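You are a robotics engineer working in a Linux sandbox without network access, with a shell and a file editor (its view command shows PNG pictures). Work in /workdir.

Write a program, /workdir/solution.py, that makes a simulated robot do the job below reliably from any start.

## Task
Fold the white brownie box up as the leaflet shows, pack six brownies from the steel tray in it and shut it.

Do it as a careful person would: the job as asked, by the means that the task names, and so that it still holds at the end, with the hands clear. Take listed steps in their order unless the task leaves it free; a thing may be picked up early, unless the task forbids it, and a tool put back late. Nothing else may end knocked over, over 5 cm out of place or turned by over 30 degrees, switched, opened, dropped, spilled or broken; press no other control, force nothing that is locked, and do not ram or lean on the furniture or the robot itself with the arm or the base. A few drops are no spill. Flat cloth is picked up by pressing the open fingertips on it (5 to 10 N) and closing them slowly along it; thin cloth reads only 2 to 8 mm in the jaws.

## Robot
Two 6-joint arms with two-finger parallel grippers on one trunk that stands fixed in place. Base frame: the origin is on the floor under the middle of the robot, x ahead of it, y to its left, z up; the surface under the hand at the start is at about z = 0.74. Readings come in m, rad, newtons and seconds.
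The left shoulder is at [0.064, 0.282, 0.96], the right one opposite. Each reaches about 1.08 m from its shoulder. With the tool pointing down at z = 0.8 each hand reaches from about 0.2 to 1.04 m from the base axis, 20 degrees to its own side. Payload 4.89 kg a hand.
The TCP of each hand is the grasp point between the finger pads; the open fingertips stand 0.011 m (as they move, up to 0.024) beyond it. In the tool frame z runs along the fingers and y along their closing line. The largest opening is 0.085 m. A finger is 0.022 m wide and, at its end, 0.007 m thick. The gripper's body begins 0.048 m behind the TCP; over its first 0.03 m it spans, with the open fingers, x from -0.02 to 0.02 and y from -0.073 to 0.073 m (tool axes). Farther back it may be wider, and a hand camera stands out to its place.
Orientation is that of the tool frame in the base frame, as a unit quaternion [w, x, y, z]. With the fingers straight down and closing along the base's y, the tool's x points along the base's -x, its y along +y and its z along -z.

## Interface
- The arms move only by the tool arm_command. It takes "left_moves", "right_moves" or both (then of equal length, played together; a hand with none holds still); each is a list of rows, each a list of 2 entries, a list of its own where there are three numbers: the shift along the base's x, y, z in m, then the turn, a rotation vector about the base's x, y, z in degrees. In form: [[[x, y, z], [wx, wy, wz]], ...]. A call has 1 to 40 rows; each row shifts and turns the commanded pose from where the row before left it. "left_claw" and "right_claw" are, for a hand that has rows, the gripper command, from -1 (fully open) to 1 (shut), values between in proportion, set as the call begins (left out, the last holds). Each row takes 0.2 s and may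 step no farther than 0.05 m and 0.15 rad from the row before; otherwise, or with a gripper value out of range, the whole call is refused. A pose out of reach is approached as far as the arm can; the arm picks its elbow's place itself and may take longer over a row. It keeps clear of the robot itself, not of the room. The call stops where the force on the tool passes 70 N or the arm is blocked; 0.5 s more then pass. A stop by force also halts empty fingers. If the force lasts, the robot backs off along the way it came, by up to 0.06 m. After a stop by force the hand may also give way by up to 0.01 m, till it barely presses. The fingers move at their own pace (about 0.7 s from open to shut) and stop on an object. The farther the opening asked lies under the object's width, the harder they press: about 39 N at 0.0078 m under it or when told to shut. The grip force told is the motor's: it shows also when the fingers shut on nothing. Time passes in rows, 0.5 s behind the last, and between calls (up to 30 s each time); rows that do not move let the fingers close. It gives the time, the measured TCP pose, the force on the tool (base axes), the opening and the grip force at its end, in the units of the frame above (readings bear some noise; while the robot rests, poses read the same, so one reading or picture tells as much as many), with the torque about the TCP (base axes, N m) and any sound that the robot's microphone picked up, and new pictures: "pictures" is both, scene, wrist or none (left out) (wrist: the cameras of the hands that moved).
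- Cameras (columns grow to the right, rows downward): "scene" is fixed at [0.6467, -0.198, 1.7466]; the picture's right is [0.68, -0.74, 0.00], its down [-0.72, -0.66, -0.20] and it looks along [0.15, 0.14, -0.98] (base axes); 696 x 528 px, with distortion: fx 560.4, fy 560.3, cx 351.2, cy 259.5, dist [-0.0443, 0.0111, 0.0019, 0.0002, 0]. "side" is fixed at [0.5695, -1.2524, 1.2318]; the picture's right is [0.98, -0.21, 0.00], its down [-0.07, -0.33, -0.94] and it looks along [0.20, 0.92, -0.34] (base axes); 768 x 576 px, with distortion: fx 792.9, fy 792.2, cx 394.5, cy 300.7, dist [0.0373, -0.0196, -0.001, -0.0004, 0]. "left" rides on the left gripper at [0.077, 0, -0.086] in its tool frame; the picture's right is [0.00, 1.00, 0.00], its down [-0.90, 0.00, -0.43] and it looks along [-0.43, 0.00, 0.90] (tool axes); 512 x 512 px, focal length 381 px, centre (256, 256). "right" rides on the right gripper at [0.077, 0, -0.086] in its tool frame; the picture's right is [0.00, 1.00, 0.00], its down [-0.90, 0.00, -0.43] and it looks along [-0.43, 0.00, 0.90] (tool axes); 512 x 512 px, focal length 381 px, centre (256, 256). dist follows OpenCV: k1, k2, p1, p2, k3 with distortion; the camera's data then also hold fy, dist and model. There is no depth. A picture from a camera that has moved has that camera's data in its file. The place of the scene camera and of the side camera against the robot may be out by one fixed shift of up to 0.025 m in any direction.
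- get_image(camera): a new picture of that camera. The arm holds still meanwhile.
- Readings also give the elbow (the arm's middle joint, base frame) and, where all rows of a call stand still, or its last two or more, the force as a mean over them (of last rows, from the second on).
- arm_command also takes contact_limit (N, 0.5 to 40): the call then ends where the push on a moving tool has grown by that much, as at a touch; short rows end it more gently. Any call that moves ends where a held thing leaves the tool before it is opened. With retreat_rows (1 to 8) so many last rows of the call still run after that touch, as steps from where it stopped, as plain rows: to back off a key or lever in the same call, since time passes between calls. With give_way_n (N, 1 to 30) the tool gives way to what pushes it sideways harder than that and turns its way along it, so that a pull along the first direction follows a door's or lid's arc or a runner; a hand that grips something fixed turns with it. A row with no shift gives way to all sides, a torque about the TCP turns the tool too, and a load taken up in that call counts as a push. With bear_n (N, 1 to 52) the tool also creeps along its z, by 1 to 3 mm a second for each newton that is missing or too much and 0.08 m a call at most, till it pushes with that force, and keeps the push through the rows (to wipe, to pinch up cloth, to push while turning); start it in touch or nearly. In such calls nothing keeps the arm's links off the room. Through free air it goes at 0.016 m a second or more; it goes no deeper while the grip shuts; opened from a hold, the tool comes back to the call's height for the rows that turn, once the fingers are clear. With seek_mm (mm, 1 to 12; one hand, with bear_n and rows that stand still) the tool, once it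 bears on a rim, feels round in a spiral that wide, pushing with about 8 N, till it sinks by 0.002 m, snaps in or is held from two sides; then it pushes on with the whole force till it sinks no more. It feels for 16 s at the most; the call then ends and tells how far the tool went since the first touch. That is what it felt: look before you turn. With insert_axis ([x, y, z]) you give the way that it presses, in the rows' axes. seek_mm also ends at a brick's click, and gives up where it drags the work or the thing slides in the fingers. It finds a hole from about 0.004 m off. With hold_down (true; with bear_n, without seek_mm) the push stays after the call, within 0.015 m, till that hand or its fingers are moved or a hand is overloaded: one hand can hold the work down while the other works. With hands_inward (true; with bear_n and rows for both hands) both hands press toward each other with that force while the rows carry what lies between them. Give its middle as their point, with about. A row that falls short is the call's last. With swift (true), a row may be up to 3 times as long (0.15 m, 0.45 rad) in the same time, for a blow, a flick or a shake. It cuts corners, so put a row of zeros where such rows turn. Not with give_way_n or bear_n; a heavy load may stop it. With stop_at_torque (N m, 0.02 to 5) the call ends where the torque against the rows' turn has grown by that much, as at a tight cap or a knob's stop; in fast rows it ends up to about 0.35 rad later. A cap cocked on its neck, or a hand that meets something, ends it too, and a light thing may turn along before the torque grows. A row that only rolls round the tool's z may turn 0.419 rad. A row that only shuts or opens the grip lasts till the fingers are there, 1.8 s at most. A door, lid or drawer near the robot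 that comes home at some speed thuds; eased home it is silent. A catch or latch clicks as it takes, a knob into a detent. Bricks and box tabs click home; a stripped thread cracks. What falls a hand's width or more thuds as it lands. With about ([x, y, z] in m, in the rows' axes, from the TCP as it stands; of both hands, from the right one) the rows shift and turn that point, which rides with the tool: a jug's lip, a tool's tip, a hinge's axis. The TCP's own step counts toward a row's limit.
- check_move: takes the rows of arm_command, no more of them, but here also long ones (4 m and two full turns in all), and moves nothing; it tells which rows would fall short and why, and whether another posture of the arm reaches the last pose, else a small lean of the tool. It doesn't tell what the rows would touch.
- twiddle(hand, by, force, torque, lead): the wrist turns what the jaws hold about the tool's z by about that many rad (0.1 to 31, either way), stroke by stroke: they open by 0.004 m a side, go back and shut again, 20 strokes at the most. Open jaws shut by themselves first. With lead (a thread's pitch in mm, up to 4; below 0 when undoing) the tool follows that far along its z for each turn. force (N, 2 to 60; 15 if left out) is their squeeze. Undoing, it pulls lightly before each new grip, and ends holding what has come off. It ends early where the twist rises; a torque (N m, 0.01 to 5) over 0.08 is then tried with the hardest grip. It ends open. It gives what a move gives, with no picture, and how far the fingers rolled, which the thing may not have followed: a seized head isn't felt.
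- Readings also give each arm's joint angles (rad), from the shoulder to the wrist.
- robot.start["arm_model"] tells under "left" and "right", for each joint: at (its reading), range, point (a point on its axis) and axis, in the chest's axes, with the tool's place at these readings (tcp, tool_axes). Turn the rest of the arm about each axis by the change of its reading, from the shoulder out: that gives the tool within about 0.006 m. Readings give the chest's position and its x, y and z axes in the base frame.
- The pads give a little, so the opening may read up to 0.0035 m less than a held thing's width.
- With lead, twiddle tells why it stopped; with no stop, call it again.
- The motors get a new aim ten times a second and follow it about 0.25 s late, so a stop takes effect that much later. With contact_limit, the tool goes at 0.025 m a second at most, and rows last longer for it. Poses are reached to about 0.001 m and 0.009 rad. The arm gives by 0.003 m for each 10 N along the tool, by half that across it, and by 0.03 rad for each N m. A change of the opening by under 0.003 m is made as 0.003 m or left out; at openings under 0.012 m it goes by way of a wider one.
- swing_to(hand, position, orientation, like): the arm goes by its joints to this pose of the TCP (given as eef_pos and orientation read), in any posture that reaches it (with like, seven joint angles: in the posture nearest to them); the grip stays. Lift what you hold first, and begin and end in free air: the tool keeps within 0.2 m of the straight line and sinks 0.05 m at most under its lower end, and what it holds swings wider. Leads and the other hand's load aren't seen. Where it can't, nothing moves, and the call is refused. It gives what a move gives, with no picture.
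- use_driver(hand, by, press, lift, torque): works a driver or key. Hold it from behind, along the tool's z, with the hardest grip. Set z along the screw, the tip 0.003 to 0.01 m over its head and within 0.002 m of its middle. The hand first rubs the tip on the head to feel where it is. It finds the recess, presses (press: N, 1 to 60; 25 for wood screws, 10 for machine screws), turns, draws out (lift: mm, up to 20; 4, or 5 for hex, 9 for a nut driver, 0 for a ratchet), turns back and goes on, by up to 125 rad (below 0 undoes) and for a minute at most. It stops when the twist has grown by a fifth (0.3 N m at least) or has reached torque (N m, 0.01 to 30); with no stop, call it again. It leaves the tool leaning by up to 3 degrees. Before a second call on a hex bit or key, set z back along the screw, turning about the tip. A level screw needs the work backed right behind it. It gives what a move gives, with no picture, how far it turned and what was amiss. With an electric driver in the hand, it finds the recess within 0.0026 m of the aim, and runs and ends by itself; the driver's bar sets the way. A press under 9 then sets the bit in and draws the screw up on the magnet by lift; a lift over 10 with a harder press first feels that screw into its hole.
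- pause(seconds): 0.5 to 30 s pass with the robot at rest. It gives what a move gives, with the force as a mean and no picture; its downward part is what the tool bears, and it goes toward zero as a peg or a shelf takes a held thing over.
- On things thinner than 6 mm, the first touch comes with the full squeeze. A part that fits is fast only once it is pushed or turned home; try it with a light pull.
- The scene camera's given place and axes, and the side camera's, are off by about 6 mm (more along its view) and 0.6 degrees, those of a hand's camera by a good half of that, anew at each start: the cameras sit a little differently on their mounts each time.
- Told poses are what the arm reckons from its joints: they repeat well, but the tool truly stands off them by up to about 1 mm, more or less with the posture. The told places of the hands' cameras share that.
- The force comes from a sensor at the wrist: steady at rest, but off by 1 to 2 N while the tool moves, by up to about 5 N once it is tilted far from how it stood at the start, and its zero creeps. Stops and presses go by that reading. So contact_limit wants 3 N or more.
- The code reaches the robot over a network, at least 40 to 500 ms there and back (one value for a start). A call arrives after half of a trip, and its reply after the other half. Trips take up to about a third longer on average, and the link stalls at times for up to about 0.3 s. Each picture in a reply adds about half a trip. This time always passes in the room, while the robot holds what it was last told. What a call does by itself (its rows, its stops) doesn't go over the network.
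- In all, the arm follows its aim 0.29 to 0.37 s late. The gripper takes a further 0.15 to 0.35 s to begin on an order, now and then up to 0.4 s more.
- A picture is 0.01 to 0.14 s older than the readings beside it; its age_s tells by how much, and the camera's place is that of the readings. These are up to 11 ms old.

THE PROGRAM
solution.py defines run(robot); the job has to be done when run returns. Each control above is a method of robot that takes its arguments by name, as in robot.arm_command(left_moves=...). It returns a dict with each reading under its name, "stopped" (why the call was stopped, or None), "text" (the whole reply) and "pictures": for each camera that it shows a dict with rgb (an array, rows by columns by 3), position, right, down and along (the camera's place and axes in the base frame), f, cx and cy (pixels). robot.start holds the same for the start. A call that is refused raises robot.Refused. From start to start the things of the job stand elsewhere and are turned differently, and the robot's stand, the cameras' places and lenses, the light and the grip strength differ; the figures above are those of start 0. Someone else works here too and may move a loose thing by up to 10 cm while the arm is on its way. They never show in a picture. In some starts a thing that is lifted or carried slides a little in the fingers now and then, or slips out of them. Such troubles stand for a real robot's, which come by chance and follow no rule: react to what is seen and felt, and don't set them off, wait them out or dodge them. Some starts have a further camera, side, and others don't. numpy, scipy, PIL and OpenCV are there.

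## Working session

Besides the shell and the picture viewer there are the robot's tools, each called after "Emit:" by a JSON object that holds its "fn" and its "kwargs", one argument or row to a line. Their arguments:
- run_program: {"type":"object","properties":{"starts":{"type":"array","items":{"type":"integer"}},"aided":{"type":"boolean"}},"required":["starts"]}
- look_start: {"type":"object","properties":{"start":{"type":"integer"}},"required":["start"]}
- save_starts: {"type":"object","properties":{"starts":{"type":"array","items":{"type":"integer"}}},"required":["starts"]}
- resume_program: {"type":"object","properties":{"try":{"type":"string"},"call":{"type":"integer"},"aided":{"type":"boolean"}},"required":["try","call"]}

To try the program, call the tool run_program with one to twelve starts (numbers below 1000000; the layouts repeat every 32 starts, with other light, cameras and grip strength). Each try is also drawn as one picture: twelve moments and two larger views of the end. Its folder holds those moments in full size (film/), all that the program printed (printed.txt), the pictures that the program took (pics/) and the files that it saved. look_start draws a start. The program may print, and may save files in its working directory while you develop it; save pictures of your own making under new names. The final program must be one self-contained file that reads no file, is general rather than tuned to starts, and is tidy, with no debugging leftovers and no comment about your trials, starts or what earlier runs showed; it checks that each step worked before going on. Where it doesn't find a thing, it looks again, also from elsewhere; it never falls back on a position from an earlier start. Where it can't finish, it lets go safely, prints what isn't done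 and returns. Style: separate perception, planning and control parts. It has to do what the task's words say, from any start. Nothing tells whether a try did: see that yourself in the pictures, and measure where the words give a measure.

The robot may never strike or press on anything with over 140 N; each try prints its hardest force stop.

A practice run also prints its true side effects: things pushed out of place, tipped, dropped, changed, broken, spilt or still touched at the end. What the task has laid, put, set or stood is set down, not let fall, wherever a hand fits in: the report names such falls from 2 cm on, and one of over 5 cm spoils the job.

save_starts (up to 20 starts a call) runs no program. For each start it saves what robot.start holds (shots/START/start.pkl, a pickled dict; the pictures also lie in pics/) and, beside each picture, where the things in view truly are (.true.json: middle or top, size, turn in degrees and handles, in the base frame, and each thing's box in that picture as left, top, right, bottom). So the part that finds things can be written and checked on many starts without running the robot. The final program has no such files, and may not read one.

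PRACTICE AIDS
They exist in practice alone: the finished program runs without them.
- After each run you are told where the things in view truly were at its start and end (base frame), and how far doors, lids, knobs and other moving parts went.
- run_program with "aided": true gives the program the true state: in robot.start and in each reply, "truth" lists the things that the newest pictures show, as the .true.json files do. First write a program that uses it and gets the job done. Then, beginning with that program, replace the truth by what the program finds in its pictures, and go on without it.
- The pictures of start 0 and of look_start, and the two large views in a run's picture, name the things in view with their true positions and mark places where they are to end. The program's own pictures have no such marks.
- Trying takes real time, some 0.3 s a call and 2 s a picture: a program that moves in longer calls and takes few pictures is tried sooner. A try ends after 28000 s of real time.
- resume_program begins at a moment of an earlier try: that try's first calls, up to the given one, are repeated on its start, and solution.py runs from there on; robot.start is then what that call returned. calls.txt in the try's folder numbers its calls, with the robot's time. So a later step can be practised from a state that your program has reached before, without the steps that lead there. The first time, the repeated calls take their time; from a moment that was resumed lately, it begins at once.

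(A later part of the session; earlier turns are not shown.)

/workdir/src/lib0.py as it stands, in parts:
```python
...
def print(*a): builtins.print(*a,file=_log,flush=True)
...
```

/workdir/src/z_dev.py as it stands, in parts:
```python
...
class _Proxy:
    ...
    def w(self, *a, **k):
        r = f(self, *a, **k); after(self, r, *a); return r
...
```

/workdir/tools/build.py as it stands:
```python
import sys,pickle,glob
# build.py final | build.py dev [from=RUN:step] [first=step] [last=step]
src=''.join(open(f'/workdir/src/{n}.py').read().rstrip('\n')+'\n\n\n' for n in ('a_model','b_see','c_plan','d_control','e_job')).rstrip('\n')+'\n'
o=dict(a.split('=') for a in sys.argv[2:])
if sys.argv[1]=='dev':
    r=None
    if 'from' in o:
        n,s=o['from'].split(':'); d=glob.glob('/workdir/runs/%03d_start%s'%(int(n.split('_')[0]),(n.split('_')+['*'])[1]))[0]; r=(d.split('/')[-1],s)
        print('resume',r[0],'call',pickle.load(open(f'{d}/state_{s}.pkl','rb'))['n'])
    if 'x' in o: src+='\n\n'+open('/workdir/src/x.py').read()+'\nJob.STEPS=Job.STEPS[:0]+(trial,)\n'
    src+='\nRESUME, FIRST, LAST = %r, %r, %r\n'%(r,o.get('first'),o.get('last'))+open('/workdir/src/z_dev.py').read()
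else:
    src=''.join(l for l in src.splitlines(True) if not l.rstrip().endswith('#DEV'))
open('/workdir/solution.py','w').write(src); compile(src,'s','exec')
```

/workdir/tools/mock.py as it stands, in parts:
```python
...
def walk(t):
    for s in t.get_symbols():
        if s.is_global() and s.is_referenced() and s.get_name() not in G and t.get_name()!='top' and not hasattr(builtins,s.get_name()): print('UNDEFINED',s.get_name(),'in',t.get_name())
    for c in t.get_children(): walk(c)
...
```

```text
truly, at the start (base frame, m): white brownie box middle [0.776, -0.094, 0.741], turned -165.0 degrees; brownie middle [0.71, 0.207, 0.753], turned -81.0 degrees; white brownie box inside top [0.777, -0.096, 0.743], turned -165.0 degrees; brownie middle [0.778, 0.218, 0.753], turned -84.0 degrees; brownie middle [0.768, 0.277, 0.753], turned -78.0 degrees; brownie middle [0.701, 0.266, 0.753], turned -84.0 degrees; brownie middle [0.845, 0.23, 0.753], turned -78.0 degrees; brownie middle [0.835, 0.289, 0.753], turned -81.0 degrees; white brownie box right side middle [0.667, -0.124, 0.741], turned to 0.0 degrees (shut 90.0, open 0.0); white brownie box right back ear middle [0.698, -0.237, 0.741], turned to 0.0 degrees (shut 90.0, open 0.0); white brownie box right front ear middle [0.637, -0.01, 0.741], turned to -0.0 degrees (shut 90.0, open 0.0); steel tray middle [0.773, 0.248, 0.745], turned -81.0 degrees; white brownie box back wall middle [0.807, -0.208, 0.741], turned to -0.0 degrees (shut 90.0, open 0.0); white brownie box right lid wing middle [0.739, -0.348, 0.741], turned to 0.0 degrees (shut 90.0, open 0.0); white brownie box front wall middle [0.745, 0.02, 0.741], turned to -0.0 degrees (shut 90.0, open 0.0); white brownie box wall top middle [0.738,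 0.049, 0.741], turned to -0.0 degrees (shut 90.0, open 0.0)
truly, at the end (base frame, m): white brownie box middle [0.7, 0.017, 0.741], turned 179.0 degrees; brownie middle [0.753, -0.013, 0.752], turned -91.0 degrees; white brownie box inside top [0.7, 0.016, 0.743], turned 179.0 degrees; brownie middle [0.752, 0.045, 0.752], turned -90.0 degrees; brownie middle [0.703, -0.014, 0.752], turned -91.0 degrees; brownie middle [0.703, 0.045, 0.752], turned -91.0 degrees; brownie middle [0.653, -0.013, 0.752], turned -91.0 degrees; brownie middle [0.653, 0.046, 0.752], turned -91.0 degrees; steel tray middle [0.773, 0.248, 0.745], turned -81.0 degrees; white brownie box lid middle [0.7, 0.01, 0.794], turned to 92.8 degrees (shut 90.0, open 0.0); white brownie box wall top middle [0.701, 0.106, 0.794], turned to 93.1 degrees (shut 90.0, open 0.0); white brownie box right lid wing middle [0.618, 0.014, 0.773], turned to 90.1 degrees (shut 90.0, open 0.0); white brownie box right side middle [0.614, 0.018, 0.768], turned to 90.0 degrees (shut 90.0, open 0.0); white brownie box lid flap middle [0.701, 0.097, 0.771], turned to 86.9 degrees (shut 90.0, open 0.0); white brownie box left lid wing middle [0.782, 0.013, 0.773], turned to 90.1 degrees (shut 90.0, open 0.0); white brownie box inner wall middle [0.701, 0.102, 0.768], turned to 86.1 degrees (shut 90.0, open 0.0)
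truly, parts that move: white brownie box right side turns from 90 (shut) to 0 (open) degrees: 0 at the start, 0 to 161.2 on the way, 90 at the end; white brownie box right back ear turns from 90 (shut) to 0 (open) degrees: 0 at the start, -78.9 to 149.3 on the way, 89.5 at the end; white brownie box right front ear turns from 90 (shut) to 0 (open) degrees: -0 at the start, -78.9 to 149.9 on the way, 89.6 at the end; white brownie box back wall turns from 90 (shut) to 0 (open) degrees: -0 at the start, -0.6 to 90.5 on the way, 87.6 at the end; white brownie box right lid wing turns from 90 (shut) to 0 (open) degrees: 0 at the start, 0 to 172 on the way, 90.1 at the end; white brownie box front wall turns from 90 (shut) to 0 (open) degrees: -0 at the start, -0 to 90.5 on the way, 89.5 at the end; white brownie box wall top turns from 90 (shut) to 0 (open) degrees: -0 at the start, -0.1 to 97.2 on the way, 93.1 at the end; white brownie box lid turns from 90 (shut) to 0 (open) degrees: 0 at the start, -2.5 to 92.8 on the way, 92.8 at the end

start 2023: the program ran to its end; ended at 743 s after 367 calls; force stops 0; side effects: none; picture: runs/064_start2023/film.png
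truly, at the start (base frame, m): white brownie box middle [0.775, -0.081, 0.741], turned -161.0 degrees; brownie middle [0.87, 0.184, 0.753], turned -83.0 degrees; white brownie box inside top [0.776, -0.083, 0.743], turned -161.0 degrees; brownie middle [0.802, 0.179, 0.753], turned -89.0 degrees; brownie middle [0.73, 0.234, 0.753], turned -89.0 degrees; brownie middle [0.798, 0.239, 0.753], turned -83.0 degrees; brownie middle [0.866, 0.244, 0.753], turned -86.0 degrees; brownie middle [0.734, 0.174, 0.753], turned -86.0 degrees; white brownie box right side middle [0.668, -0.118, 0.741], turned to 0.0 degrees (shut 90.0, open 0.0); white brownie box right back ear middle [0.706, -0.229, 0.741], turned to 0.0 degrees (shut 90.0, open 0.0); white brownie box right front ear middle [0.63, -0.007, 0.741], turned to -0.0 degrees (shut 90.0, open 0.0); white brownie box right lid wing middle [0.754, -0.337, 0.741], turned to 0.0 degrees (shut 90.0, open 0.0); white brownie box back wall middle [0.814, -0.193, 0.741], turned to -0.0 degrees (shut 90.0, open 0.0); white brownie box front wall middle [0.737, 0.031, 0.741], turned to -0.0 degrees (shut 90.0, open 0.0); white brownie box wall top middle [0.727, 0.059, 0.741], turned to -0.0 degrees (shut 90.0, open 0.0); white brownie box inner wall middle [0.718, 0.087, 0.741], turned to -0.0 degrees (shut 90.0, open 0.0)
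truly, at the end (base frame, m): white brownie box middle [0.695, -0.019, 0.741], turned -174.0 degrees; brownie middle [0.749, -0.046, 0.752], turned -84.0 degrees; white brownie box inside top [0.695, -0.021, 0.743], turned -174.0 degrees; brownie middle [0.744, 0.013, 0.752], turned -84.0 degrees; brownie middle [0.701, -0.051, 0.752], turned -84.0 degrees; brownie middle [0.696, 0.008, 0.752], turned -84.0 degrees; brownie middle [0.652, -0.056, 0.752], turned -84.0 degrees; brownie middle [0.645, 0.002, 0.752], turned -85.0 degrees; white brownie box lid middle [0.695, -0.026, 0.794], turned to 92.7 degrees (shut 90.0, open 0.0); white brownie box wall top middle [0.686, 0.069, 0.794], turned to 93.7 degrees (shut 90.0, open 0.0); steel tray middle [0.8, 0.209, 0.745], turned -86.0 degrees; white brownie box right lid wing middle [0.613, -0.031, 0.773], turned to 89.8 degrees (shut 90.0, open 0.0); white brownie box lid flap middle [0.687, 0.06, 0.771], turned to 87.0 degrees (shut 90.0, open 0.0); white brownie box right side middle [0.609, -0.028, 0.768], turned to 89.9 degrees (shut 90.0, open 0.0); white brownie box left lid wing middle [0.777, -0.015, 0.773], turned to 89.6 degrees (shut 90.0, open 0.0); white brownie box inner wall middle [0.686, 0.065, 0.768], turned to 85.5 degrees (shut 90.0, open 0.0)
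truly, parts that move: white brownie box right side turns from 90 (shut) to 0 (open) degrees: 0 at the start, 0 to 161.1 on the way, 89.9 at the end; white brownie box right back ear turns from 90 (shut) to 0 (open) degrees: 0 at the start, -78.6 to 147.1 on the way, 89.5 at the end; white brownie box right front ear turns from 90 (shut) to 0 (open) degrees: -0 at the start, -78.6 to 151.3 on the way, 89.6 at the end; white brownie box right lid wing turns from 90 (shut) to 0 (open) degrees: 0 at the start, 0 to 172 on the way, 89.8 at the end; white brownie box back wall turns from 90 (shut) to 0 (open) degrees: -0 at the start, -0.4 to 90.5 on the way, 87.6 at the end; white brownie box front wall turns from 90 (shut) to 0 (open) degrees: -0 at the start, -0 to 90.5 on the way, 89.5 at the end; white brownie box wall top turns from 90 (shut) to 0 (open) degrees: -0 at the start, -0.1 to 97.8 on the way, 93.7 at the end; white brownie box inner wall turns from 90 (shut) to 0 (open) degrees: -0 at the start, -0 to 109.7 on the way, 85.5 at the end

start 2024: the program ran to its end; ended at 864 s after 373 calls; force stops 0; side effects: none; picture: runs/064_start2024/film.png
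truly, at the start (base frame, m): white brownie box middle [0.774, -0.285, 0.741], turned -156.0 degrees; brownie middle [0.768, 0.06, 0.753], turned 167.0 degrees; white brownie box inside top [0.774, -0.287, 0.743], turned -156.0 degrees; brownie middle [0.692, 0.01, 0.753], turned 167.0 degrees; brownie middle [0.75, -0.006, 0.753], turned 164.0 degrees; brownie middle [0.728, 0.141, 0.753], turned 164.0 degrees; brownie middle [0.786, 0.125, 0.753], turned 161.0 degrees; brownie middle [0.71, 0.076, 0.753], turned 161.0 degrees; white brownie box right side middle [0.67, -0.331, 0.741], turned to -0.0 degrees (shut 90.0, open 0.0); white brownie box right back ear middle [0.717, -0.438, 0.741], turned to 0.0 degrees (shut 90.0, open 0.0); white brownie box right front ear middle [0.623, -0.223, 0.741], turned to -0.0 degrees (shut 90.0, open 0.0); white brownie box back wall middle [0.821, -0.394, 0.741], turned to -0.0 degrees (shut 90.0, open 0.0); white brownie box right lid wing middle [0.773, -0.542, 0.741], turned to 0.0 degrees (shut 90.0, open 0.0); white brownie box front wall middle [0.726, -0.177, 0.741], turned to -0.0 degrees (shut 90.0, open 0.0); white brownie box lid middle [0.866, -0.497, 0.741], turned to 0.0 degrees (shut 90.0, open 0.0); white brownie box wall top middle [0.714, -0.15, 0.741], turned to -0.0 degrees (shut 90.0, open 0.0)
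truly, at the end (base frame, m): white brownie box middle [0.696, -0.211, 0.741], turned -177.0 degrees; brownie middle [0.75, -0.242, 0.752], turned -177.0 degrees; white brownie box inside top [0.696, -0.213, 0.743], turned -177.0 degrees; brownie middle [0.746, -0.182, 0.752], turned -177.0 degrees; brownie middle [0.7, -0.243, 0.752], turned -177.0 degrees; brownie middle [0.697, -0.184, 0.752], turned -177.0 degrees; brownie middle [0.65, -0.245, 0.752], turned -177.0 degrees; brownie middle [0.649, -0.188, 0.752], turned -177.0 degrees; steel tray middle [0.739, 0.068, 0.745], turned 164.0 degrees; white brownie box lid middle [0.696, -0.218, 0.794], turned to 92.7 degrees (shut 90.0, open 0.0); white brownie box wall top middle [0.691, -0.123, 0.794], turned to 93.7 degrees (shut 90.0, open 0.0); white brownie box right lid wing middle [0.615, -0.219, 0.773], turned to 91.0 degrees (shut 90.0, open 0.0); white brownie box lid flap middle [0.692, -0.131, 0.771], turned to 87.0 degrees (shut 90.0, open 0.0); white brownie box right side middle [0.61, -0.216, 0.768], turned to 90.0 degrees (shut 90.0, open 0.0); white brownie box left lid wing middle [0.778, -0.21, 0.773], turned to 90.9 degrees (shut 90.0, open 0.0); white brownie box inner wall middle [0.691, -0.127, 0.768], turned to 85.5 degrees (shut 90.0, open 0.0)
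truly, parts that move: white brownie box right side turns from 90 (shut) to 0 (open) degrees: -0 at the start, -0 to 161.1 on the way, 90 at the end; white brownie box right back ear turns from 90 (shut) to 0 (open) degrees: 0 at the start, -78.9 to 148.9 on the way, 89.5 at the end; white brownie box right front ear turns from 90 (shut) to 0 (open) degrees: -0 at the start, -78.9 to 151 on the way, 89.6 at the end; white brownie box back wall turns from 90 (shut) to 0 (open) degrees: -0 at the start, -0.7 to 90.5 on the way, 87.6 at the end; white brownie box right lid wing turns from 90 (shut) to 0 (open) degrees: 0 at the start, 0 to 172 on the way, 91 at the end; white brownie box front wall turns from 90 (shut) to 0 (open) degrees: -0 at the start, -0 to 90.5 on the way, 89.5 at the end; white brownie box lid turns from 90 (shut) to 0 (open) degrees: 0 at the start, -2.4 to 92.7 on the way, 92.7 at the end; white brownie box wall top turns from 90 (shut) to 0 (open) degrees: -0 at the start, -0.1 to 98.2 on the way, 93.7 at the end

start 2025: the program ran to its end; ended at 838 s after 371 calls; force stops 0; side effects: none; picture: runs/064_start2025/film.png
truly, at the start (base frame, m): white brownie box middle [0.776, -0.175, 0.741], turned -171.0 degrees; brownie middle [0.883, 0.106, 0.753], turned -70.0 degrees; white brownie box inside top [0.776, -0.177, 0.743], turned -171.0 degrees; brownie middle [0.818, 0.087, 0.753], turned -76.0 degrees; brownie middle [0.753, 0.068, 0.753], turned -73.0 degrees; brownie middle [0.736, 0.125, 0.753], turned -76.0 degrees; brownie middle [0.866, 0.164, 0.753], turned -73.0 degrees; brownie middle [0.801, 0.144, 0.753], turned -70.0 degrees; white brownie box right side middle [0.664, -0.193, 0.741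], turned to -0.0 degrees (shut 90.0, open 0.0); white brownie box right front ear middle [0.646, -0.077, 0.741], turned to -0.0 degrees (shut 90.0, open 0.0); white brownie box right back ear middle [0.683, -0.309, 0.741], turned to 0.0 degrees (shut 90.0, open 0.0); white brownie box front wall middle [0.757, -0.058, 0.741], turned to -0.0 degrees (shut 90.0, open 0.0); white brownie box wall top middle [0.753, -0.029, 0.741], turned to -0.0 degrees (shut 90.0, open 0.0); white brownie box back wall middle [0.795, -0.292, 0.741], turned to -0.0 degrees (shut 90.0, open 0.0); white brownie box inner wall middle [0.748, 0.0, 0.741], turned to -0.0 degrees (shut 90.0, open 0.0); white brownie box right lid wing middle [0.712, -0.423, 0.741], turned to 0.0 degrees (shut 90.0, open 0.0)
truly, at the end (base frame, m): white brownie box middle [0.696, -0.135, 0.741], turned -178.0 degrees; brownie middle [0.746, -0.167, 0.752], turned -88.0 degrees; white brownie box inside top [0.696, -0.136, 0.743], turned -178.0 degrees; brownie middle [0.746, -0.108, 0.752], turned -88.0 degrees; brownie middle [0.698, -0.169, 0.752], turned -88.0 degrees; brownie middle [0.697, -0.11, 0.752], turned -88.0 degrees; brownie middle [0.649, -0.17, 0.752], turned -88.0 degrees; brownie middle [0.648, -0.112, 0.752], turned -89.0 degrees; steel tray middle [0.81, 0.115, 0.745], turned -73.0 degrees; white brownie box lid middle [0.696, -0.142, 0.794], turned to 92.5 degrees (shut 90.0, open 0.0); white brownie box wall top middle [0.693, -0.046, 0.794], turned to 93.7 degrees (shut 90.0, open 0.0); white brownie box right lid wing middle [0.614, -0.141, 0.773], turned to 90.8 degrees (shut 90.0, open 0.0); white brownie box lid flap middle [0.693, -0.054, 0.772], turned to 87.2 degrees (shut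 90.0, open 0.0); white brownie box right side middle [0.609, -0.138, 0.768], turned to 90.0 degrees (shut 90.0, open 0.0); white brownie box left lid wing middle [0.778, -0.135, 0.773], turned to 90.7 degrees (shut 90.0, open 0.0); white brownie box inner wall middle [0.693, -0.05, 0.768], turned to 85.5 degrees (shut 90.0, open 0.0)
truly, parts that move: white brownie box right side turns from 90 (shut) to 0 (open) degrees: -0 at the start, -0 to 160.9 on the way, 90 at the end; white brownie box right front ear turns from 90 (shut) to 0 (open) degrees: -0 at the start, -78.2 to 151.7 on the way, 89.6 at the end; white brownie box right back ear turns from 90 (shut) to 0 (open) degrees: 0 at the start, -78.1 to 148.6 on the way, 89.5 at the end; white brownie box front wall turns from 90 (shut) to 0 (open) degrees: -0 at the start, -0 to 90.5 on the way, 89.5 at the end; white brownie box wall top turns from 90 (shut) to 0 (open) degrees: -0 at the start, -0.1 to 98 on the way, 93.7 at the end; white brownie box back wall turns from 90 (shut) to 0 (open) degrees: -0 at the start, -0.6 to 90.5 on the way, 87.6 at the end; white brownie box inner wall turns from 90 (shut) to 0 (open) degrees: -0 at the start, -0 to 108.9 on the way, 85.5 at the end; white brownie box right lid wing turns from 90 (shut) to 0 (open) degrees: 0 at the start, 0 to 172 on the way, 90.8 at the end

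start 2026: the program ran to its end; ended at 745 s after 363 calls; force stops 0; side effects: none; picture: runs/064_start2026/film.png
truly, at the start (base frame, m): white brownie box middle [0.742, -0.234, 0.741], turned -169.0 degrees; brownie middle [0.736, 0.14, 0.753], turned -96.0 degrees; white brownie box inside top [0.742, -0.236, 0.743], turned -169.0 degrees; brownie middle [0.872, 0.132, 0.753], turned -93.0 degrees; brownie middle [0.733, 0.08, 0.753], turned -93.0 degrees; brownie middle [0.801, 0.076, 0.753], turned -96.0 degrees; brownie middle [0.804, 0.136, 0.753], turned -90.0 degrees; brownie middle [0.869, 0.072, 0.753], turned -90.0 degrees; white brownie box right front ear middle [0.608, -0.14, 0.741], turned to -0.0 degrees (shut 90.0, open 0.0); white brownie box right side middle [0.63, -0.256, 0.741], turned to 0.0 degrees (shut 90.0, open 0.0); white brownie box front wall middle [0.719, -0.118, 0.741], turned to -0.0 degrees (shut 90.0, open 0.0); white brownie box wall top middle [0.713, -0.089, 0.741], turned to -0.0 degrees (shut 90.0, open 0.0); white brownie box inner wall middle [0.708, -0.06, 0.741], turned to -0.0 degrees (shut 90.0, open 0.0); white brownie box right back ear middle [0.653, -0.371, 0.741], turned to 0.0 degrees (shut 90.0, open 0.0); white brownie box back wall middle [0.764, -0.35, 0.741], turned to -0.0 degrees (shut 90.0, open 0.0); white brownie box left front ear middle [0.83, -0.097, 0.741], turned to -0.0 degrees (shut 90.0, open 0.0)
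truly, at the end (base frame, m): white brownie box middle [0.697, -0.118, 0.741], turned -179.0 degrees; brownie middle [0.747, -0.147, 0.752], turned -89.0 degrees; white brownie box inside top [0.697, -0.12, 0.743], turned -179.0 degrees; brownie middle [0.746, -0.089, 0.752], turned -89.0 degrees; brownie middle [0.697, -0.148, 0.752], turned -89.0 degrees; brownie middle [0.697, -0.09, 0.752], turned -89.0 degrees; brownie middle [0.648, -0.148, 0.752], turned -89.0 degrees; brownie middle [0.649, -0.09, 0.752], turned -89.0 degrees; white brownie box lid middle [0.697, -0.125, 0.794], turned to 92.6 degrees (shut 90.0, open 0.0); steel tray middle [0.802, 0.106, 0.745], turned -93.0 degrees; white brownie box wall top middle [0.695, -0.03, 0.794], turned to 93.7 degrees (shut 90.0, open 0.0); white brownie box right lid wing middle [0.615, -0.123, 0.773], turned to 90.1 degrees (shut 90.0, open 0.0); white brownie box lid flap middle [0.695, -0.038, 0.772], turned to 87.1 degrees (shut 90.0, open 0.0); white brownie box right side middle [0.61, -0.12, 0.768], turned to 90.0 degrees (shut 90.0, open 0.0); white brownie box left lid wing middle [0.779, -0.121, 0.773], turned to 90.1 degrees (shut 90.0, open 0.0); white brownie box inner wall middle [0.695, -0.034, 0.768], turned to 85.5 degrees (shut 90.0, open 0.0)
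truly, parts that move: white brownie box right front ear turns from 90 (shut) to 0 (open) degrees: -0 at the start, -78.1 to 150.4 on the way, 89.6 at the end; white brownie box right side turns from 90 (shut) to 0 (open) degrees: 0 at the start, 0 to 160.9 on the way, 90 at the end; white brownie box front wall turns from 90 (shut) to 0 (open) degrees: -0 at the start, -0 to 90.5 on the way, 89.5 at the end; white brownie box wall top turns from 90 (shut) to 0 (open) degrees: -0 at the start, -0 to 98 on the way, 93.7 at the end; white brownie box inner wall turns from 90 (shut) to 0 (open) degrees: -0 at the start, -0 to 108.9 on the way, 85.5 at the end; white brownie box right back ear turns from 90 (shut) to 0 (open) degrees: 0 at the start, -78.1 to 151.1 on the way, 89.5 at the end; white brownie box back wall turns from 90 (shut) to 0 (open) degrees: -0 at the start, -0.6 to 90.5 on the way, 87.6 at the end; white brownie box left front ear turns from 90 (shut) to 0 (open) degrees: -0 at the start, -78.7 to 150.6 on the way, 89.6 at the end

start 2027: the program ran to its end; ended at 794 s after 360 calls; force stops 0; side effects: none; picture: runs/064_start2027/film.png
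truly, at the start (base frame, m): white brownie box middle [0.831, -0.16, 0.741], turned 163.0 degrees; brownie middle [0.785, 0.171, 0.753], turned -82.0 degrees; white brownie box inside top [0.831, -0.162, 0.743], turned 163.0 degrees; brownie middle [0.858, 0.117, 0.753], turned -82.0 degrees; brownie middle [0.853, 0.177, 0.753], turned -85.0 degrees; brownie middle [0.79, 0.111, 0.753], turned -88.0 degrees; brownie middle [0.717, 0.165, 0.753], turned -88.0 degrees; brownie middle [0.723, 0.105, 0.753], turned -85.0 degrees; white brownie box right back ear middle [0.689, -0.24, 0.741], turned to 0.0 degrees (shut 90.0, open 0.0); white brownie box right lid wing middle [0.665, -0.355, 0.741], turned to 0.0 degrees (shut 90.0, open 0.0); white brownie box back wall middle [0.797, -0.273, 0.741], turned to -0.0 degrees (shut 90.0, open 0.0); white brownie box lid middle [0.765, -0.381, 0.741], turned to 0.0 degrees (shut 90.0, open 0.0); white brownie box right side middle [0.723, -0.127, 0.741], turned to 0.0 degrees (shut 90.0, open 0.0); white brownie box lid flap middle [0.734, -0.485, 0.741], turned to 0.0 degrees (shut 90.0, open 0.0); white brownie box left lid wing middle [0.862, -0.414, 0.741], turned to 0.0 degrees (shut 90.0, open 0.0); white brownie box left back ear middle [0.906, -0.305, 0.741], turned to 0.0 degrees (shut 90.0, open 0.0)
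truly, at the end (base frame, m): white brownie box middle [0.747, -0.087, 0.741], turned -178.0 degrees; brownie middle [0.798, -0.119, 0.752], turned -88.0 degrees; white brownie box inside top [0.747, -0.089, 0.743], turned -178.0 degrees; brownie middle [0.796, -0.06, 0.752], turned -88.0 degrees; brownie middle [0.748, -0.121, 0.752], turned -88.0 degrees; brownie middle [0.746, -0.062, 0.752], turned -88.0 degrees; brownie middle [0.699, -0.122, 0.752], turned -88.0 degrees; brownie middle [0.697, -0.063, 0.752], turned -88.0 degrees; steel tray middle [0.789, 0.139, 0.745], turned -85.0 degrees; white brownie box lid middle [0.747, -0.094, 0.793], turned to 93.1 degrees (shut 90.0, open 0.0); white brownie box wall top middle [0.744, 0.002, 0.794], turned to 93.7 degrees (shut 90.0, open 0.0); white brownie box right lid wing middle [0.666, -0.094, 0.773], turned to 90.6 degrees (shut 90.0, open 0.0); white brownie box right side middle [0.661, -0.09, 0.768], turned to 90.0 degrees (shut 90.0, open 0.0); white brownie box lid flap middle [0.744, -0.007, 0.77], turned to 86.7 degrees (shut 90.0, open 0.0); white brownie box left lid wing middle [0.829, -0.088, 0.773], turned to 90.5 degrees (shut 90.0, open 0.0); white brownie box inner wall middle [0.744, -0.002, 0.768], turned to 85.5 degrees (shut 90.0, open 0.0)
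truly, parts that move: white brownie box right back ear turns from 90 (shut) to 0 (open) degrees: 0 at the start, -78.3 to 148.7 on the way, 89.5 at the end; white brownie box right lid wing turns from 90 (shut) to 0 (open) degrees: 0 at the start, 0 to 172 on the way, 90.6 at the end; white brownie box back wall turns from 90 (shut) to 0 (open) degrees: -0 at the start, -0.5 to 90.5 on the way, 87.7 at the end; white brownie box lid turns from 90 (shut) to 0 (open) degrees: 0 at the start, -2.4 to 93.1 on the way, 93.1 at the end; white brownie box right side turns from 90 (shut) to 0 (open) degrees: 0 at the start, 0 to 161 on the way, 90 at the end; white brownie box lid flap turns from 90 (shut) to 0 (open) degrees: 0 at the start, -1.4 to 98.5 on the way, 86.7 at the end; white brownie box left lid wing turns from 90 (shut) to 0 (open) degrees: 0 at the start, 0 to 172 on the way, 90.5 at the end; white brownie box left back ear turns from 90 (shut) to 0 (open) degrees: 0 at the start, -78.1 to 151.1 on the way, 89.5 at the end
```

```bash
cd /workdir && cp -r src backup/src_064 && python3 tools/build.py final && python3 - <<'E'
import glob,re,numpy as np
for d in sorted(glob.glob('runs/064_*')):
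    t=open(d+'/log.txt').read()
    fw=t[t.index('== fold_front_wall'):t.index('== raise_back')]; pk=t[t.index('== pack'):t.index('== shut')]
    lifts=[np.mean([float(x) for x in re.findall(r'g(-?[\d.]+)',m)][-3:]) for m in re.findall(r'carry[^\n]*\n((?:   p [^\n]*\n)+)',pk)]
    ws=re.findall(r'carry[^\n]*w([\d.]+)[^\n]*\n   p ',pk)
    print(d[-4:],'INJ' if 'INJ' in fw else '',re.findall(r'   p w([\d.]+)',fw),fw.count('click'),'looks',pk.count('seen'),' '.join('%s/%.1f'%(w,f) for w,f in zip(ws,lifts)),'end' if '== end' in t else 'FAIL', 'thud' if 'thud' in t else '')
E
```

```text
2016  ['15.5', '9.2'] 2 looks 7 36.0/1.2 36.0/1.1 36.0/1.0 36.0/1.0 35.6/1.2 36.0/1.0 end 
2017  ['9.2'] 2 looks 7 34.5/1.1 35.7/1.0 35.7/1.2 35.7/0.9 35.7/1.3 35.7/0.8 end 
2018 INJ ['9.2'] 2 looks 7 33.7/2.4 33.7/1.8 35.5/1.0 35.5/0.8 35.5/0.5 35.5/1.0 end 
2019  ['9.2'] 2 looks 8 35.6/1.2 35.6/1.2 35.6/1.0 35.6/0.8 35.6/0.9 35.6/1.2 end 
2020 INJ ['9.2'] 2 looks 7 35.6/1.3 35.6/0.7 35.6/1.1 35.6/1.4 35.6/0.8 35.2/0.9 end 
2021  ['9.3'] 2 looks 8 35.1/0.8 35.7/0.6 35.7/1.0 35.7/1.0 35.7/0.9 35.7/0.8 end 
2022  ['9.2'] 2 looks 7 35.7/0.7 35.7/1.2 36.0/0.8 36.0/0.9 35.7/1.0 35.7/1.3 end 
2023  ['9.2'] 2 looks 7 35.6/0.8 35.6/1.0 35.6/0.9 35.3/1.0 35.6/1.0 35.6/0.9 end 
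2024  ['9.3'] 2 looks 7 34.5/1.0 35.7/1.1 35.7/1.0 35.7/1.1 35.7/1.2 33.3/2.4 end 
2025  ['9.4'] 2 looks 7 35.1/1.1 35.5/0.8 35.5/0.9 35.5/1.1 35.9/1.3 34.7/1.0 end 
2026 INJ ['9.2'] 2 looks 7 35.6/1.0 35.6/0.9 35.6/0.9 35.6/0.9 35.6/0.9 35.6/1.0 end 
2027 INJ ['9.2'] 2 looks 7 35.2/0.7 35.2/0.9 35.2/0.6 35.2/0.9 35.6/1.1 35.6/1.1 end 
```

```bash
cd /workdir && python3 tools/build.py final && python3 tools/mock.py 3 8 | tail -2; python3 -m pyflakes solution.py 2>/dev/null; awk 'length>100' solution.py; python3 - <<'E'
import ast,re
s=open('/workdir/solution.py').read(); t=ast.parse(s)
names=[n.name for n in ast.walk(t) if isinstance(n,(ast.FunctionDef,ast.ClassDef))]+[x.id for n in t.body if isinstance(n,ast.Assign) for x in ast.walk(n.targets[0]) if isinstance(x,ast.Name)]
print('unused:',[n for n in names if len(re.findall(r'\b'+n+r'\b',s))<2 and not n.startswith('__')])
print(re.findall(r'(?i).*\b(?:trial|earlier run|debug|note\(|pickle|open\().*',s), '\n\n\n\n' in s)
E
cp solution.py backup/solution_065.py
```

```text
3 t559 ; The box is folded, packed with six brownies and shut.
8 t564 ; unused: ['run', 'on_level']
[] False
```

Emit:
{"fn": "run_program", "kwargs": {
  "starts": [3020,3021,3022,3023,3024,3025,3029,3033,3034,3038,500019,777780]
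}}

```text
start 3020: the program ran to its end; ended at 748 s after 401 calls; force stops 0; side effects: none; picture: runs/065_start3020/film.png
truly, at the start (base frame, m): white brownie box middle [0.778, -0.157, 0.741], turned 169.0 degrees; brownie middle [0.82, 0.13, 0.753], turned -91.0 degrees; white brownie box inside top [0.778, -0.159, 0.743], turned 169.0 degrees; brownie middle [0.818, 0.19, 0.753], turned -85.0 degrees; brownie middle [0.752, 0.128, 0.753], turned -88.0 degrees; brownie middle [0.886, 0.193, 0.753], turned -88.0 degrees; brownie middle [0.75, 0.188, 0.753], turned -91.0 degrees; brownie middle [0.888, 0.133, 0.753], turned -85.0 degrees; white brownie box right side middle [0.667, -0.135, 0.741], turned to 0.0 degrees (shut 90.0, open 0.0); white brownie box right back ear middle [0.645, -0.25, 0.741], turned to 0.0 degrees (shut 90.0, open 0.0); white brownie box right front ear middle [0.691, -0.02, 0.741], turned to -0.0 degrees (shut 90.0, open 0.0); white brownie box right lid wing middle [0.632, -0.367, 0.741], turned to 0.0 degrees (shut 90.0, open 0.0); white brownie box back wall middle [0.755, -0.273, 0.741], turned to -0.0 degrees (shut 90.0, open 0.0); white brownie box front wall middle [0.801, -0.041, 0.741], turned to -0.0 degrees (shut 90.0, open 0.0); steel tray middle [0.819, 0.16, 0.745], turned -88.0 degrees; white brownie box wall top middle [0.807, -0.012, 0.741], turned to -0.0 degrees (shut 90.0, open 0.0)
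truly, at the end (base frame, m): white brownie box middle [0.696, -0.067, 0.741], turned -177.0 degrees; brownie middle [0.746, -0.097, 0.752], turned -86.0 degrees; white brownie box inside top [0.696, -0.068, 0.743], turned -177.0 degrees; brownie middle [0.744, -0.038, 0.752], turned -86.0 degrees; brownie middle [0.698, -0.1, 0.752], turned 3.0 degrees; brownie middle [0.696, -0.04, 0.752], turned -87.0 degrees; brownie middle [0.649, -0.101, 0.752], turned -87.0 degrees; brownie middle [0.648, -0.044, 0.752], turned -87.0 degrees; white brownie box lid middle [0.696, -0.074, 0.794], turned to 92.6 degrees (shut 90.0, open 0.0); white brownie box wall top middle [0.691, 0.022, 0.794], turned to 93.7 degrees (shut 90.0, open 0.0); steel tray middle [0.819, 0.159, 0.745], turned -88.0 degrees; white brownie box right lid wing middle [0.614, -0.075, 0.773], turned to 89.3 degrees (shut 90.0, open 0.0); white brownie box lid flap middle [0.691, 0.014, 0.772], turned to 87.1 degrees (shut 90.0, open 0.0); white brownie box right side middle [0.609, -0.071, 0.768], turned to 90.0 degrees (shut 90.0, open 0.0); white brownie box left lid wing middle [0.778, -0.066, 0.773], turned to 89.4 degrees (shut 90.0, open 0.0); white brownie box inner wall middle [0.691, 0.018, 0.768], turned to 85.6 degrees (shut 90.0, open 0.0)
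truly, parts that move: white brownie box right side turns from 90 (shut) to 0 (open) degrees: 0 at the start, 0 to 161 on the way, 90 at the end; white brownie box right back ear turns from 90 (shut) to 0 (open) degrees: 0 at the start, -78.4 to 149.2 on the way, 89.5 at the end; white brownie box right front ear turns from 90 (shut) to 0 (open) degrees: -0 at the start, -78.4 to 149.7 on the way, 89.6 at the end; white brownie box right lid wing turns from 90 (shut) to 0 (open) degrees: 0 at the start, 0 to 172 on the way, 89.3 at the end; white brownie box back wall turns from 90 (shut) to 0 (open) degrees: -0 at the start, -0.4 to 90.5 on the way, 87.6 at the end; white brownie box front wall turns from 90 (shut) to 0 (open) degrees: -0 at the start, -0.1 to 90.5 on the way, 89.5 at the end; white brownie box wall top turns from 90 (shut) to 0 (open) degrees: -0 at the start, -0.1 to 98 on the way, 93.7 at the end; white brownie box lid turns from 90 (shut) to 0 (open) degrees: 0 at the start, -2.4 to 92.6 on the way, 92.6 at the end
The box is folded, packed with six brownies and shut.

start 3021: the program ran to its end; ended at 747 s after 392 calls; force stops 0; side effects: none; picture: runs/065_start3021/film.png
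truly, at the start (base frame, m): white brownie box middle [0.793, -0.082, 0.741], turned 152.0 degrees; brownie middle [0.783, 0.22, 0.753], turned -93.0 degrees; white brownie box inside top [0.792, -0.084, 0.743], turned 152.0 degrees; brownie middle [0.922, 0.272, 0.753], turned -93.0 degrees; brownie middle [0.919, 0.212, 0.753], turned -90.0 degrees; brownie middle [0.855, 0.276, 0.753], turned -90.0 degrees; brownie middle [0.851, 0.216, 0.753], turned -96.0 degrees; brownie middle [0.787, 0.28, 0.753], turned -96.0 degrees; white brownie box right back ear middle [0.638, -0.132, 0.741], turned to 0.0 degrees (shut 90.0, open 0.0); white brownie box right lid wing middle [0.591, -0.24, 0.741], turned to -0.0 degrees (shut 90.0, open 0.0); white brownie box right side middle [0.693, -0.029, 0.741], turned to 0.0 degrees (shut 90.0, open 0.0); white brownie box back wall middle [0.737, -0.186, 0.741], turned to -0.0 degrees (shut 90.0, open 0.0); white brownie box lid middle [0.683, -0.286, 0.741], turned to 0.0 degrees (shut 90.0, open 0.0); white brownie box right front ear middle [0.749, 0.075, 0.741], turned to -0.0 degrees (shut 90.0, open 0.0); white brownie box lid flap middle [0.632, -0.381, 0.741], turned to 0.0 degrees (shut 90.0, open 0.0); white brownie box left back ear middle [0.837, -0.239, 0.741], turned to 0.0 degrees (shut 90.0, open 0.0)
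truly, at the end (base frame, m): white brownie box middle [0.746, 0.021, 0.741], turned -179.0 degrees; brownie middle [0.796, -0.009, 0.752], turned -88.0 degrees; white brownie box inside top [0.746, 0.02, 0.743], turned -179.0 degrees; brownie middle [0.796, 0.05, 0.752], turned -88.0 degrees; brownie middle [0.747, -0.01, 0.752], turned -89.0 degrees; brownie middle [0.749, 0.048, 0.752], turned 2.0 degrees; brownie middle [0.698, -0.012, 0.752], turned -88.0 degrees; brownie middle [0.696, 0.047, 0.752], turned -89.0 degrees; white brownie box lid middle [0.746, 0.014, 0.795], turned to 92.3 degrees (shut 90.0, open 0.0); steel tray middle [0.853, 0.246, 0.745], turned -93.0 degrees; white brownie box wall top middle [0.744, 0.11, 0.794], turned to 93.7 degrees (shut 90.0, open 0.0); white brownie box right lid wing middle [0.663, 0.016, 0.774], turned to 89.2 degrees (shut 90.0, open 0.0); white brownie box lid flap middle [0.744, 0.101, 0.773], turned to 87.4 degrees (shut 90.0, open 0.0); white brownie box right side middle [0.659, 0.019, 0.768], turned to 90.0 degrees (shut 90.0, open 0.0); white brownie box left lid wing middle [0.828, 0.02, 0.774], turned to 89.5 degrees (shut 90.0, open 0.0); white brownie box inner wall middle [0.744, 0.106, 0.768], turned to 85.5 degrees (shut 90.0, open 0.0)
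truly, parts that move: white brownie box right back ear turns from 90 (shut) to 0 (open) degrees: 0 at the start, -78.3 to 149.5 on the way, 89.5 at the end; white brownie box right lid wing turns from 90 (shut) to 0 (open) degrees: -0 at the start, -0 to 172 on the way, 89.2 at the end; white brownie box right side turns from 90 (shut) to 0 (open) degrees: 0 at the start, 0 to 161 on the way, 90 at the end; white brownie box back wall turns from 90 (shut) to 0 (open) degrees: -0 at the start, -0.3 to 90.5 on the way, 87.6 at the end; white brownie box lid turns from 90 (shut) to 0 (open) degrees: 0 at the start, -2.4 to 92.3 on the way, 92.3 at the end; white brownie box right front ear turns from 90 (shut) to 0 (open) degrees: -0 at the start, -78.3 to 148.6 on the way, 89.6 at the end; white brownie box lid flap turns from 90 (shut) to 0 (open) degrees: 0 at the start, -1.5 to 95 on the way, 87.4 at the end; white brownie box left back ear turns from 90 (shut) to 0 (open) degrees: 0 at the start, -77.8 to 150.7 on the way, 89.5 at the end
The box is folded, packed with six brownies and shut.

start 3022: the program ran to its end; ended at 761 s after 354 calls; force stops 0; side effects: none; picture: runs/065_start3022/film.png
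truly, at the start (base frame, m): white brownie box middle [0.782, -0.096, 0.741], turned 173.0 degrees; brownie middle [0.792, 0.242, 0.753], turned -85.0 degrees; white brownie box inside top [0.782, -0.097, 0.743], turned 173.0 degrees; brownie middle [0.863, 0.185, 0.753], turned -85.0 degrees; brownie middle [0.725, 0.239, 0.753], turned -91.0 degrees; brownie middle [0.86, 0.245, 0.753], turned -88.0 degrees; brownie middle [0.727, 0.18, 0.753], turned -88.0 degrees; brownie middle [0.795, 0.182, 0.753], turned -91.0 degrees; white brownie box right side middle [0.67, -0.081, 0.741], turned to 0.0 degrees (shut 90.0, open 0.0); white brownie box right back ear middle [0.655, -0.198, 0.741], turned to 0.0 degrees (shut 90.0, open 0.0); white brownie box right front ear middle [0.685, 0.035, 0.741], turned to -0.0 degrees (shut 90.0, open 0.0); white brownie box back wall middle [0.767, -0.213, 0.741], turned to -0.0 degrees (shut 90.0, open 0.0); white brownie box right lid wing middle [0.65, -0.316, 0.741], turned to 0.0 degrees (shut 90.0, open 0.0); white brownie box front wall middle [0.797, 0.022, 0.741], turned to -0.0 degrees (shut 90.0, open 0.0); white brownie box wall top middle [0.801, 0.051, 0.741], turned to -0.0 degrees (shut 90.0, open 0.0); white brownie box lid middle [0.753, -0.325, 0.741], turned to 0.0 degrees (shut 90.0, open 0.0)
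truly, at the end (base frame, m): white brownie box middle [0.697, -0.012, 0.741], turned -177.0 degrees; brownie middle [0.75, -0.041, 0.752], turned -86.0 degrees; white brownie box inside top [0.697, -0.014, 0.743], turned -177.0 degrees; brownie middle [0.745, 0.018, 0.752], turned -86.0 degrees; brownie middle [0.701, -0.043, 0.752], turned -86.0 degrees; brownie middle [0.697, 0.016, 0.752], turned -86.0 degrees; brownie middle [0.652, -0.047, 0.752], turned -86.0 degrees; brownie middle [0.648, 0.013, 0.752], turned -87.0 degrees; white brownie box lid middle [0.697, -0.019, 0.794], turned to 92.9 degrees (shut 90.0, open 0.0); steel tray middle [0.794, 0.212, 0.745], turned -88.0 degrees; white brownie box wall top middle [0.692, 0.077, 0.794], turned to 93.7 degrees (shut 90.0, open 0.0); white brownie box right lid wing middle [0.615, -0.02, 0.773], turned to 90.7 degrees (shut 90.0, open 0.0); white brownie box right side middle [0.61, -0.017, 0.768], turned to 90.4 degrees (shut 90.0, open 0.0); white brownie box lid flap middle [0.692, 0.068, 0.771], turned to 86.8 degrees (shut 90.0, open 0.0); white brownie box left lid wing middle [0.779, -0.011, 0.773], turned to 90.1 degrees (shut 90.0, open 0.0); white brownie box inner wall middle [0.692, 0.073, 0.768], turned to 85.5 degrees (shut 90.0, open 0.0)
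truly, parts that move: white brownie box right side turns from 90 (shut) to 0 (open) degrees: 0 at the start, 0 to 161 on the way, 90.4 at the end; white brownie box right back ear turns from 90 (shut) to 0 (open) degrees: 0 at the start, -78.2 to 150.4 on the way, 89.5 at the end; white brownie box right front ear turns from 90 (shut) to 0 (open) degrees: -0 at the start, -78.3 to 150.4 on the way, 89.6 at the end; white brownie box back wall turns from 90 (shut) to 0 (open) degrees: -0 at the start, -0.5 to 90.5 on the way, 87.6 at the end; white brownie box right lid wing turns from 90 (shut) to 0 (open) degrees: 0 at the start, 0 to 172 on the way, 90.7 at the end; white brownie box front wall turns from 90 (shut) to 0 (open) degrees: -0 at the start, -0 to 90.5 on the way, 89.5 at the end; white brownie box wall top turns from 90 (shut) to 0 (open) degrees: -0 at the start, -0.1 to 98.2 on the way, 93.7 at the end; white brownie box lid turns from 90 (shut) to 0 (open) degrees: 0 at the start, -2.3 to 92.9 on the way, 92.9 at the end
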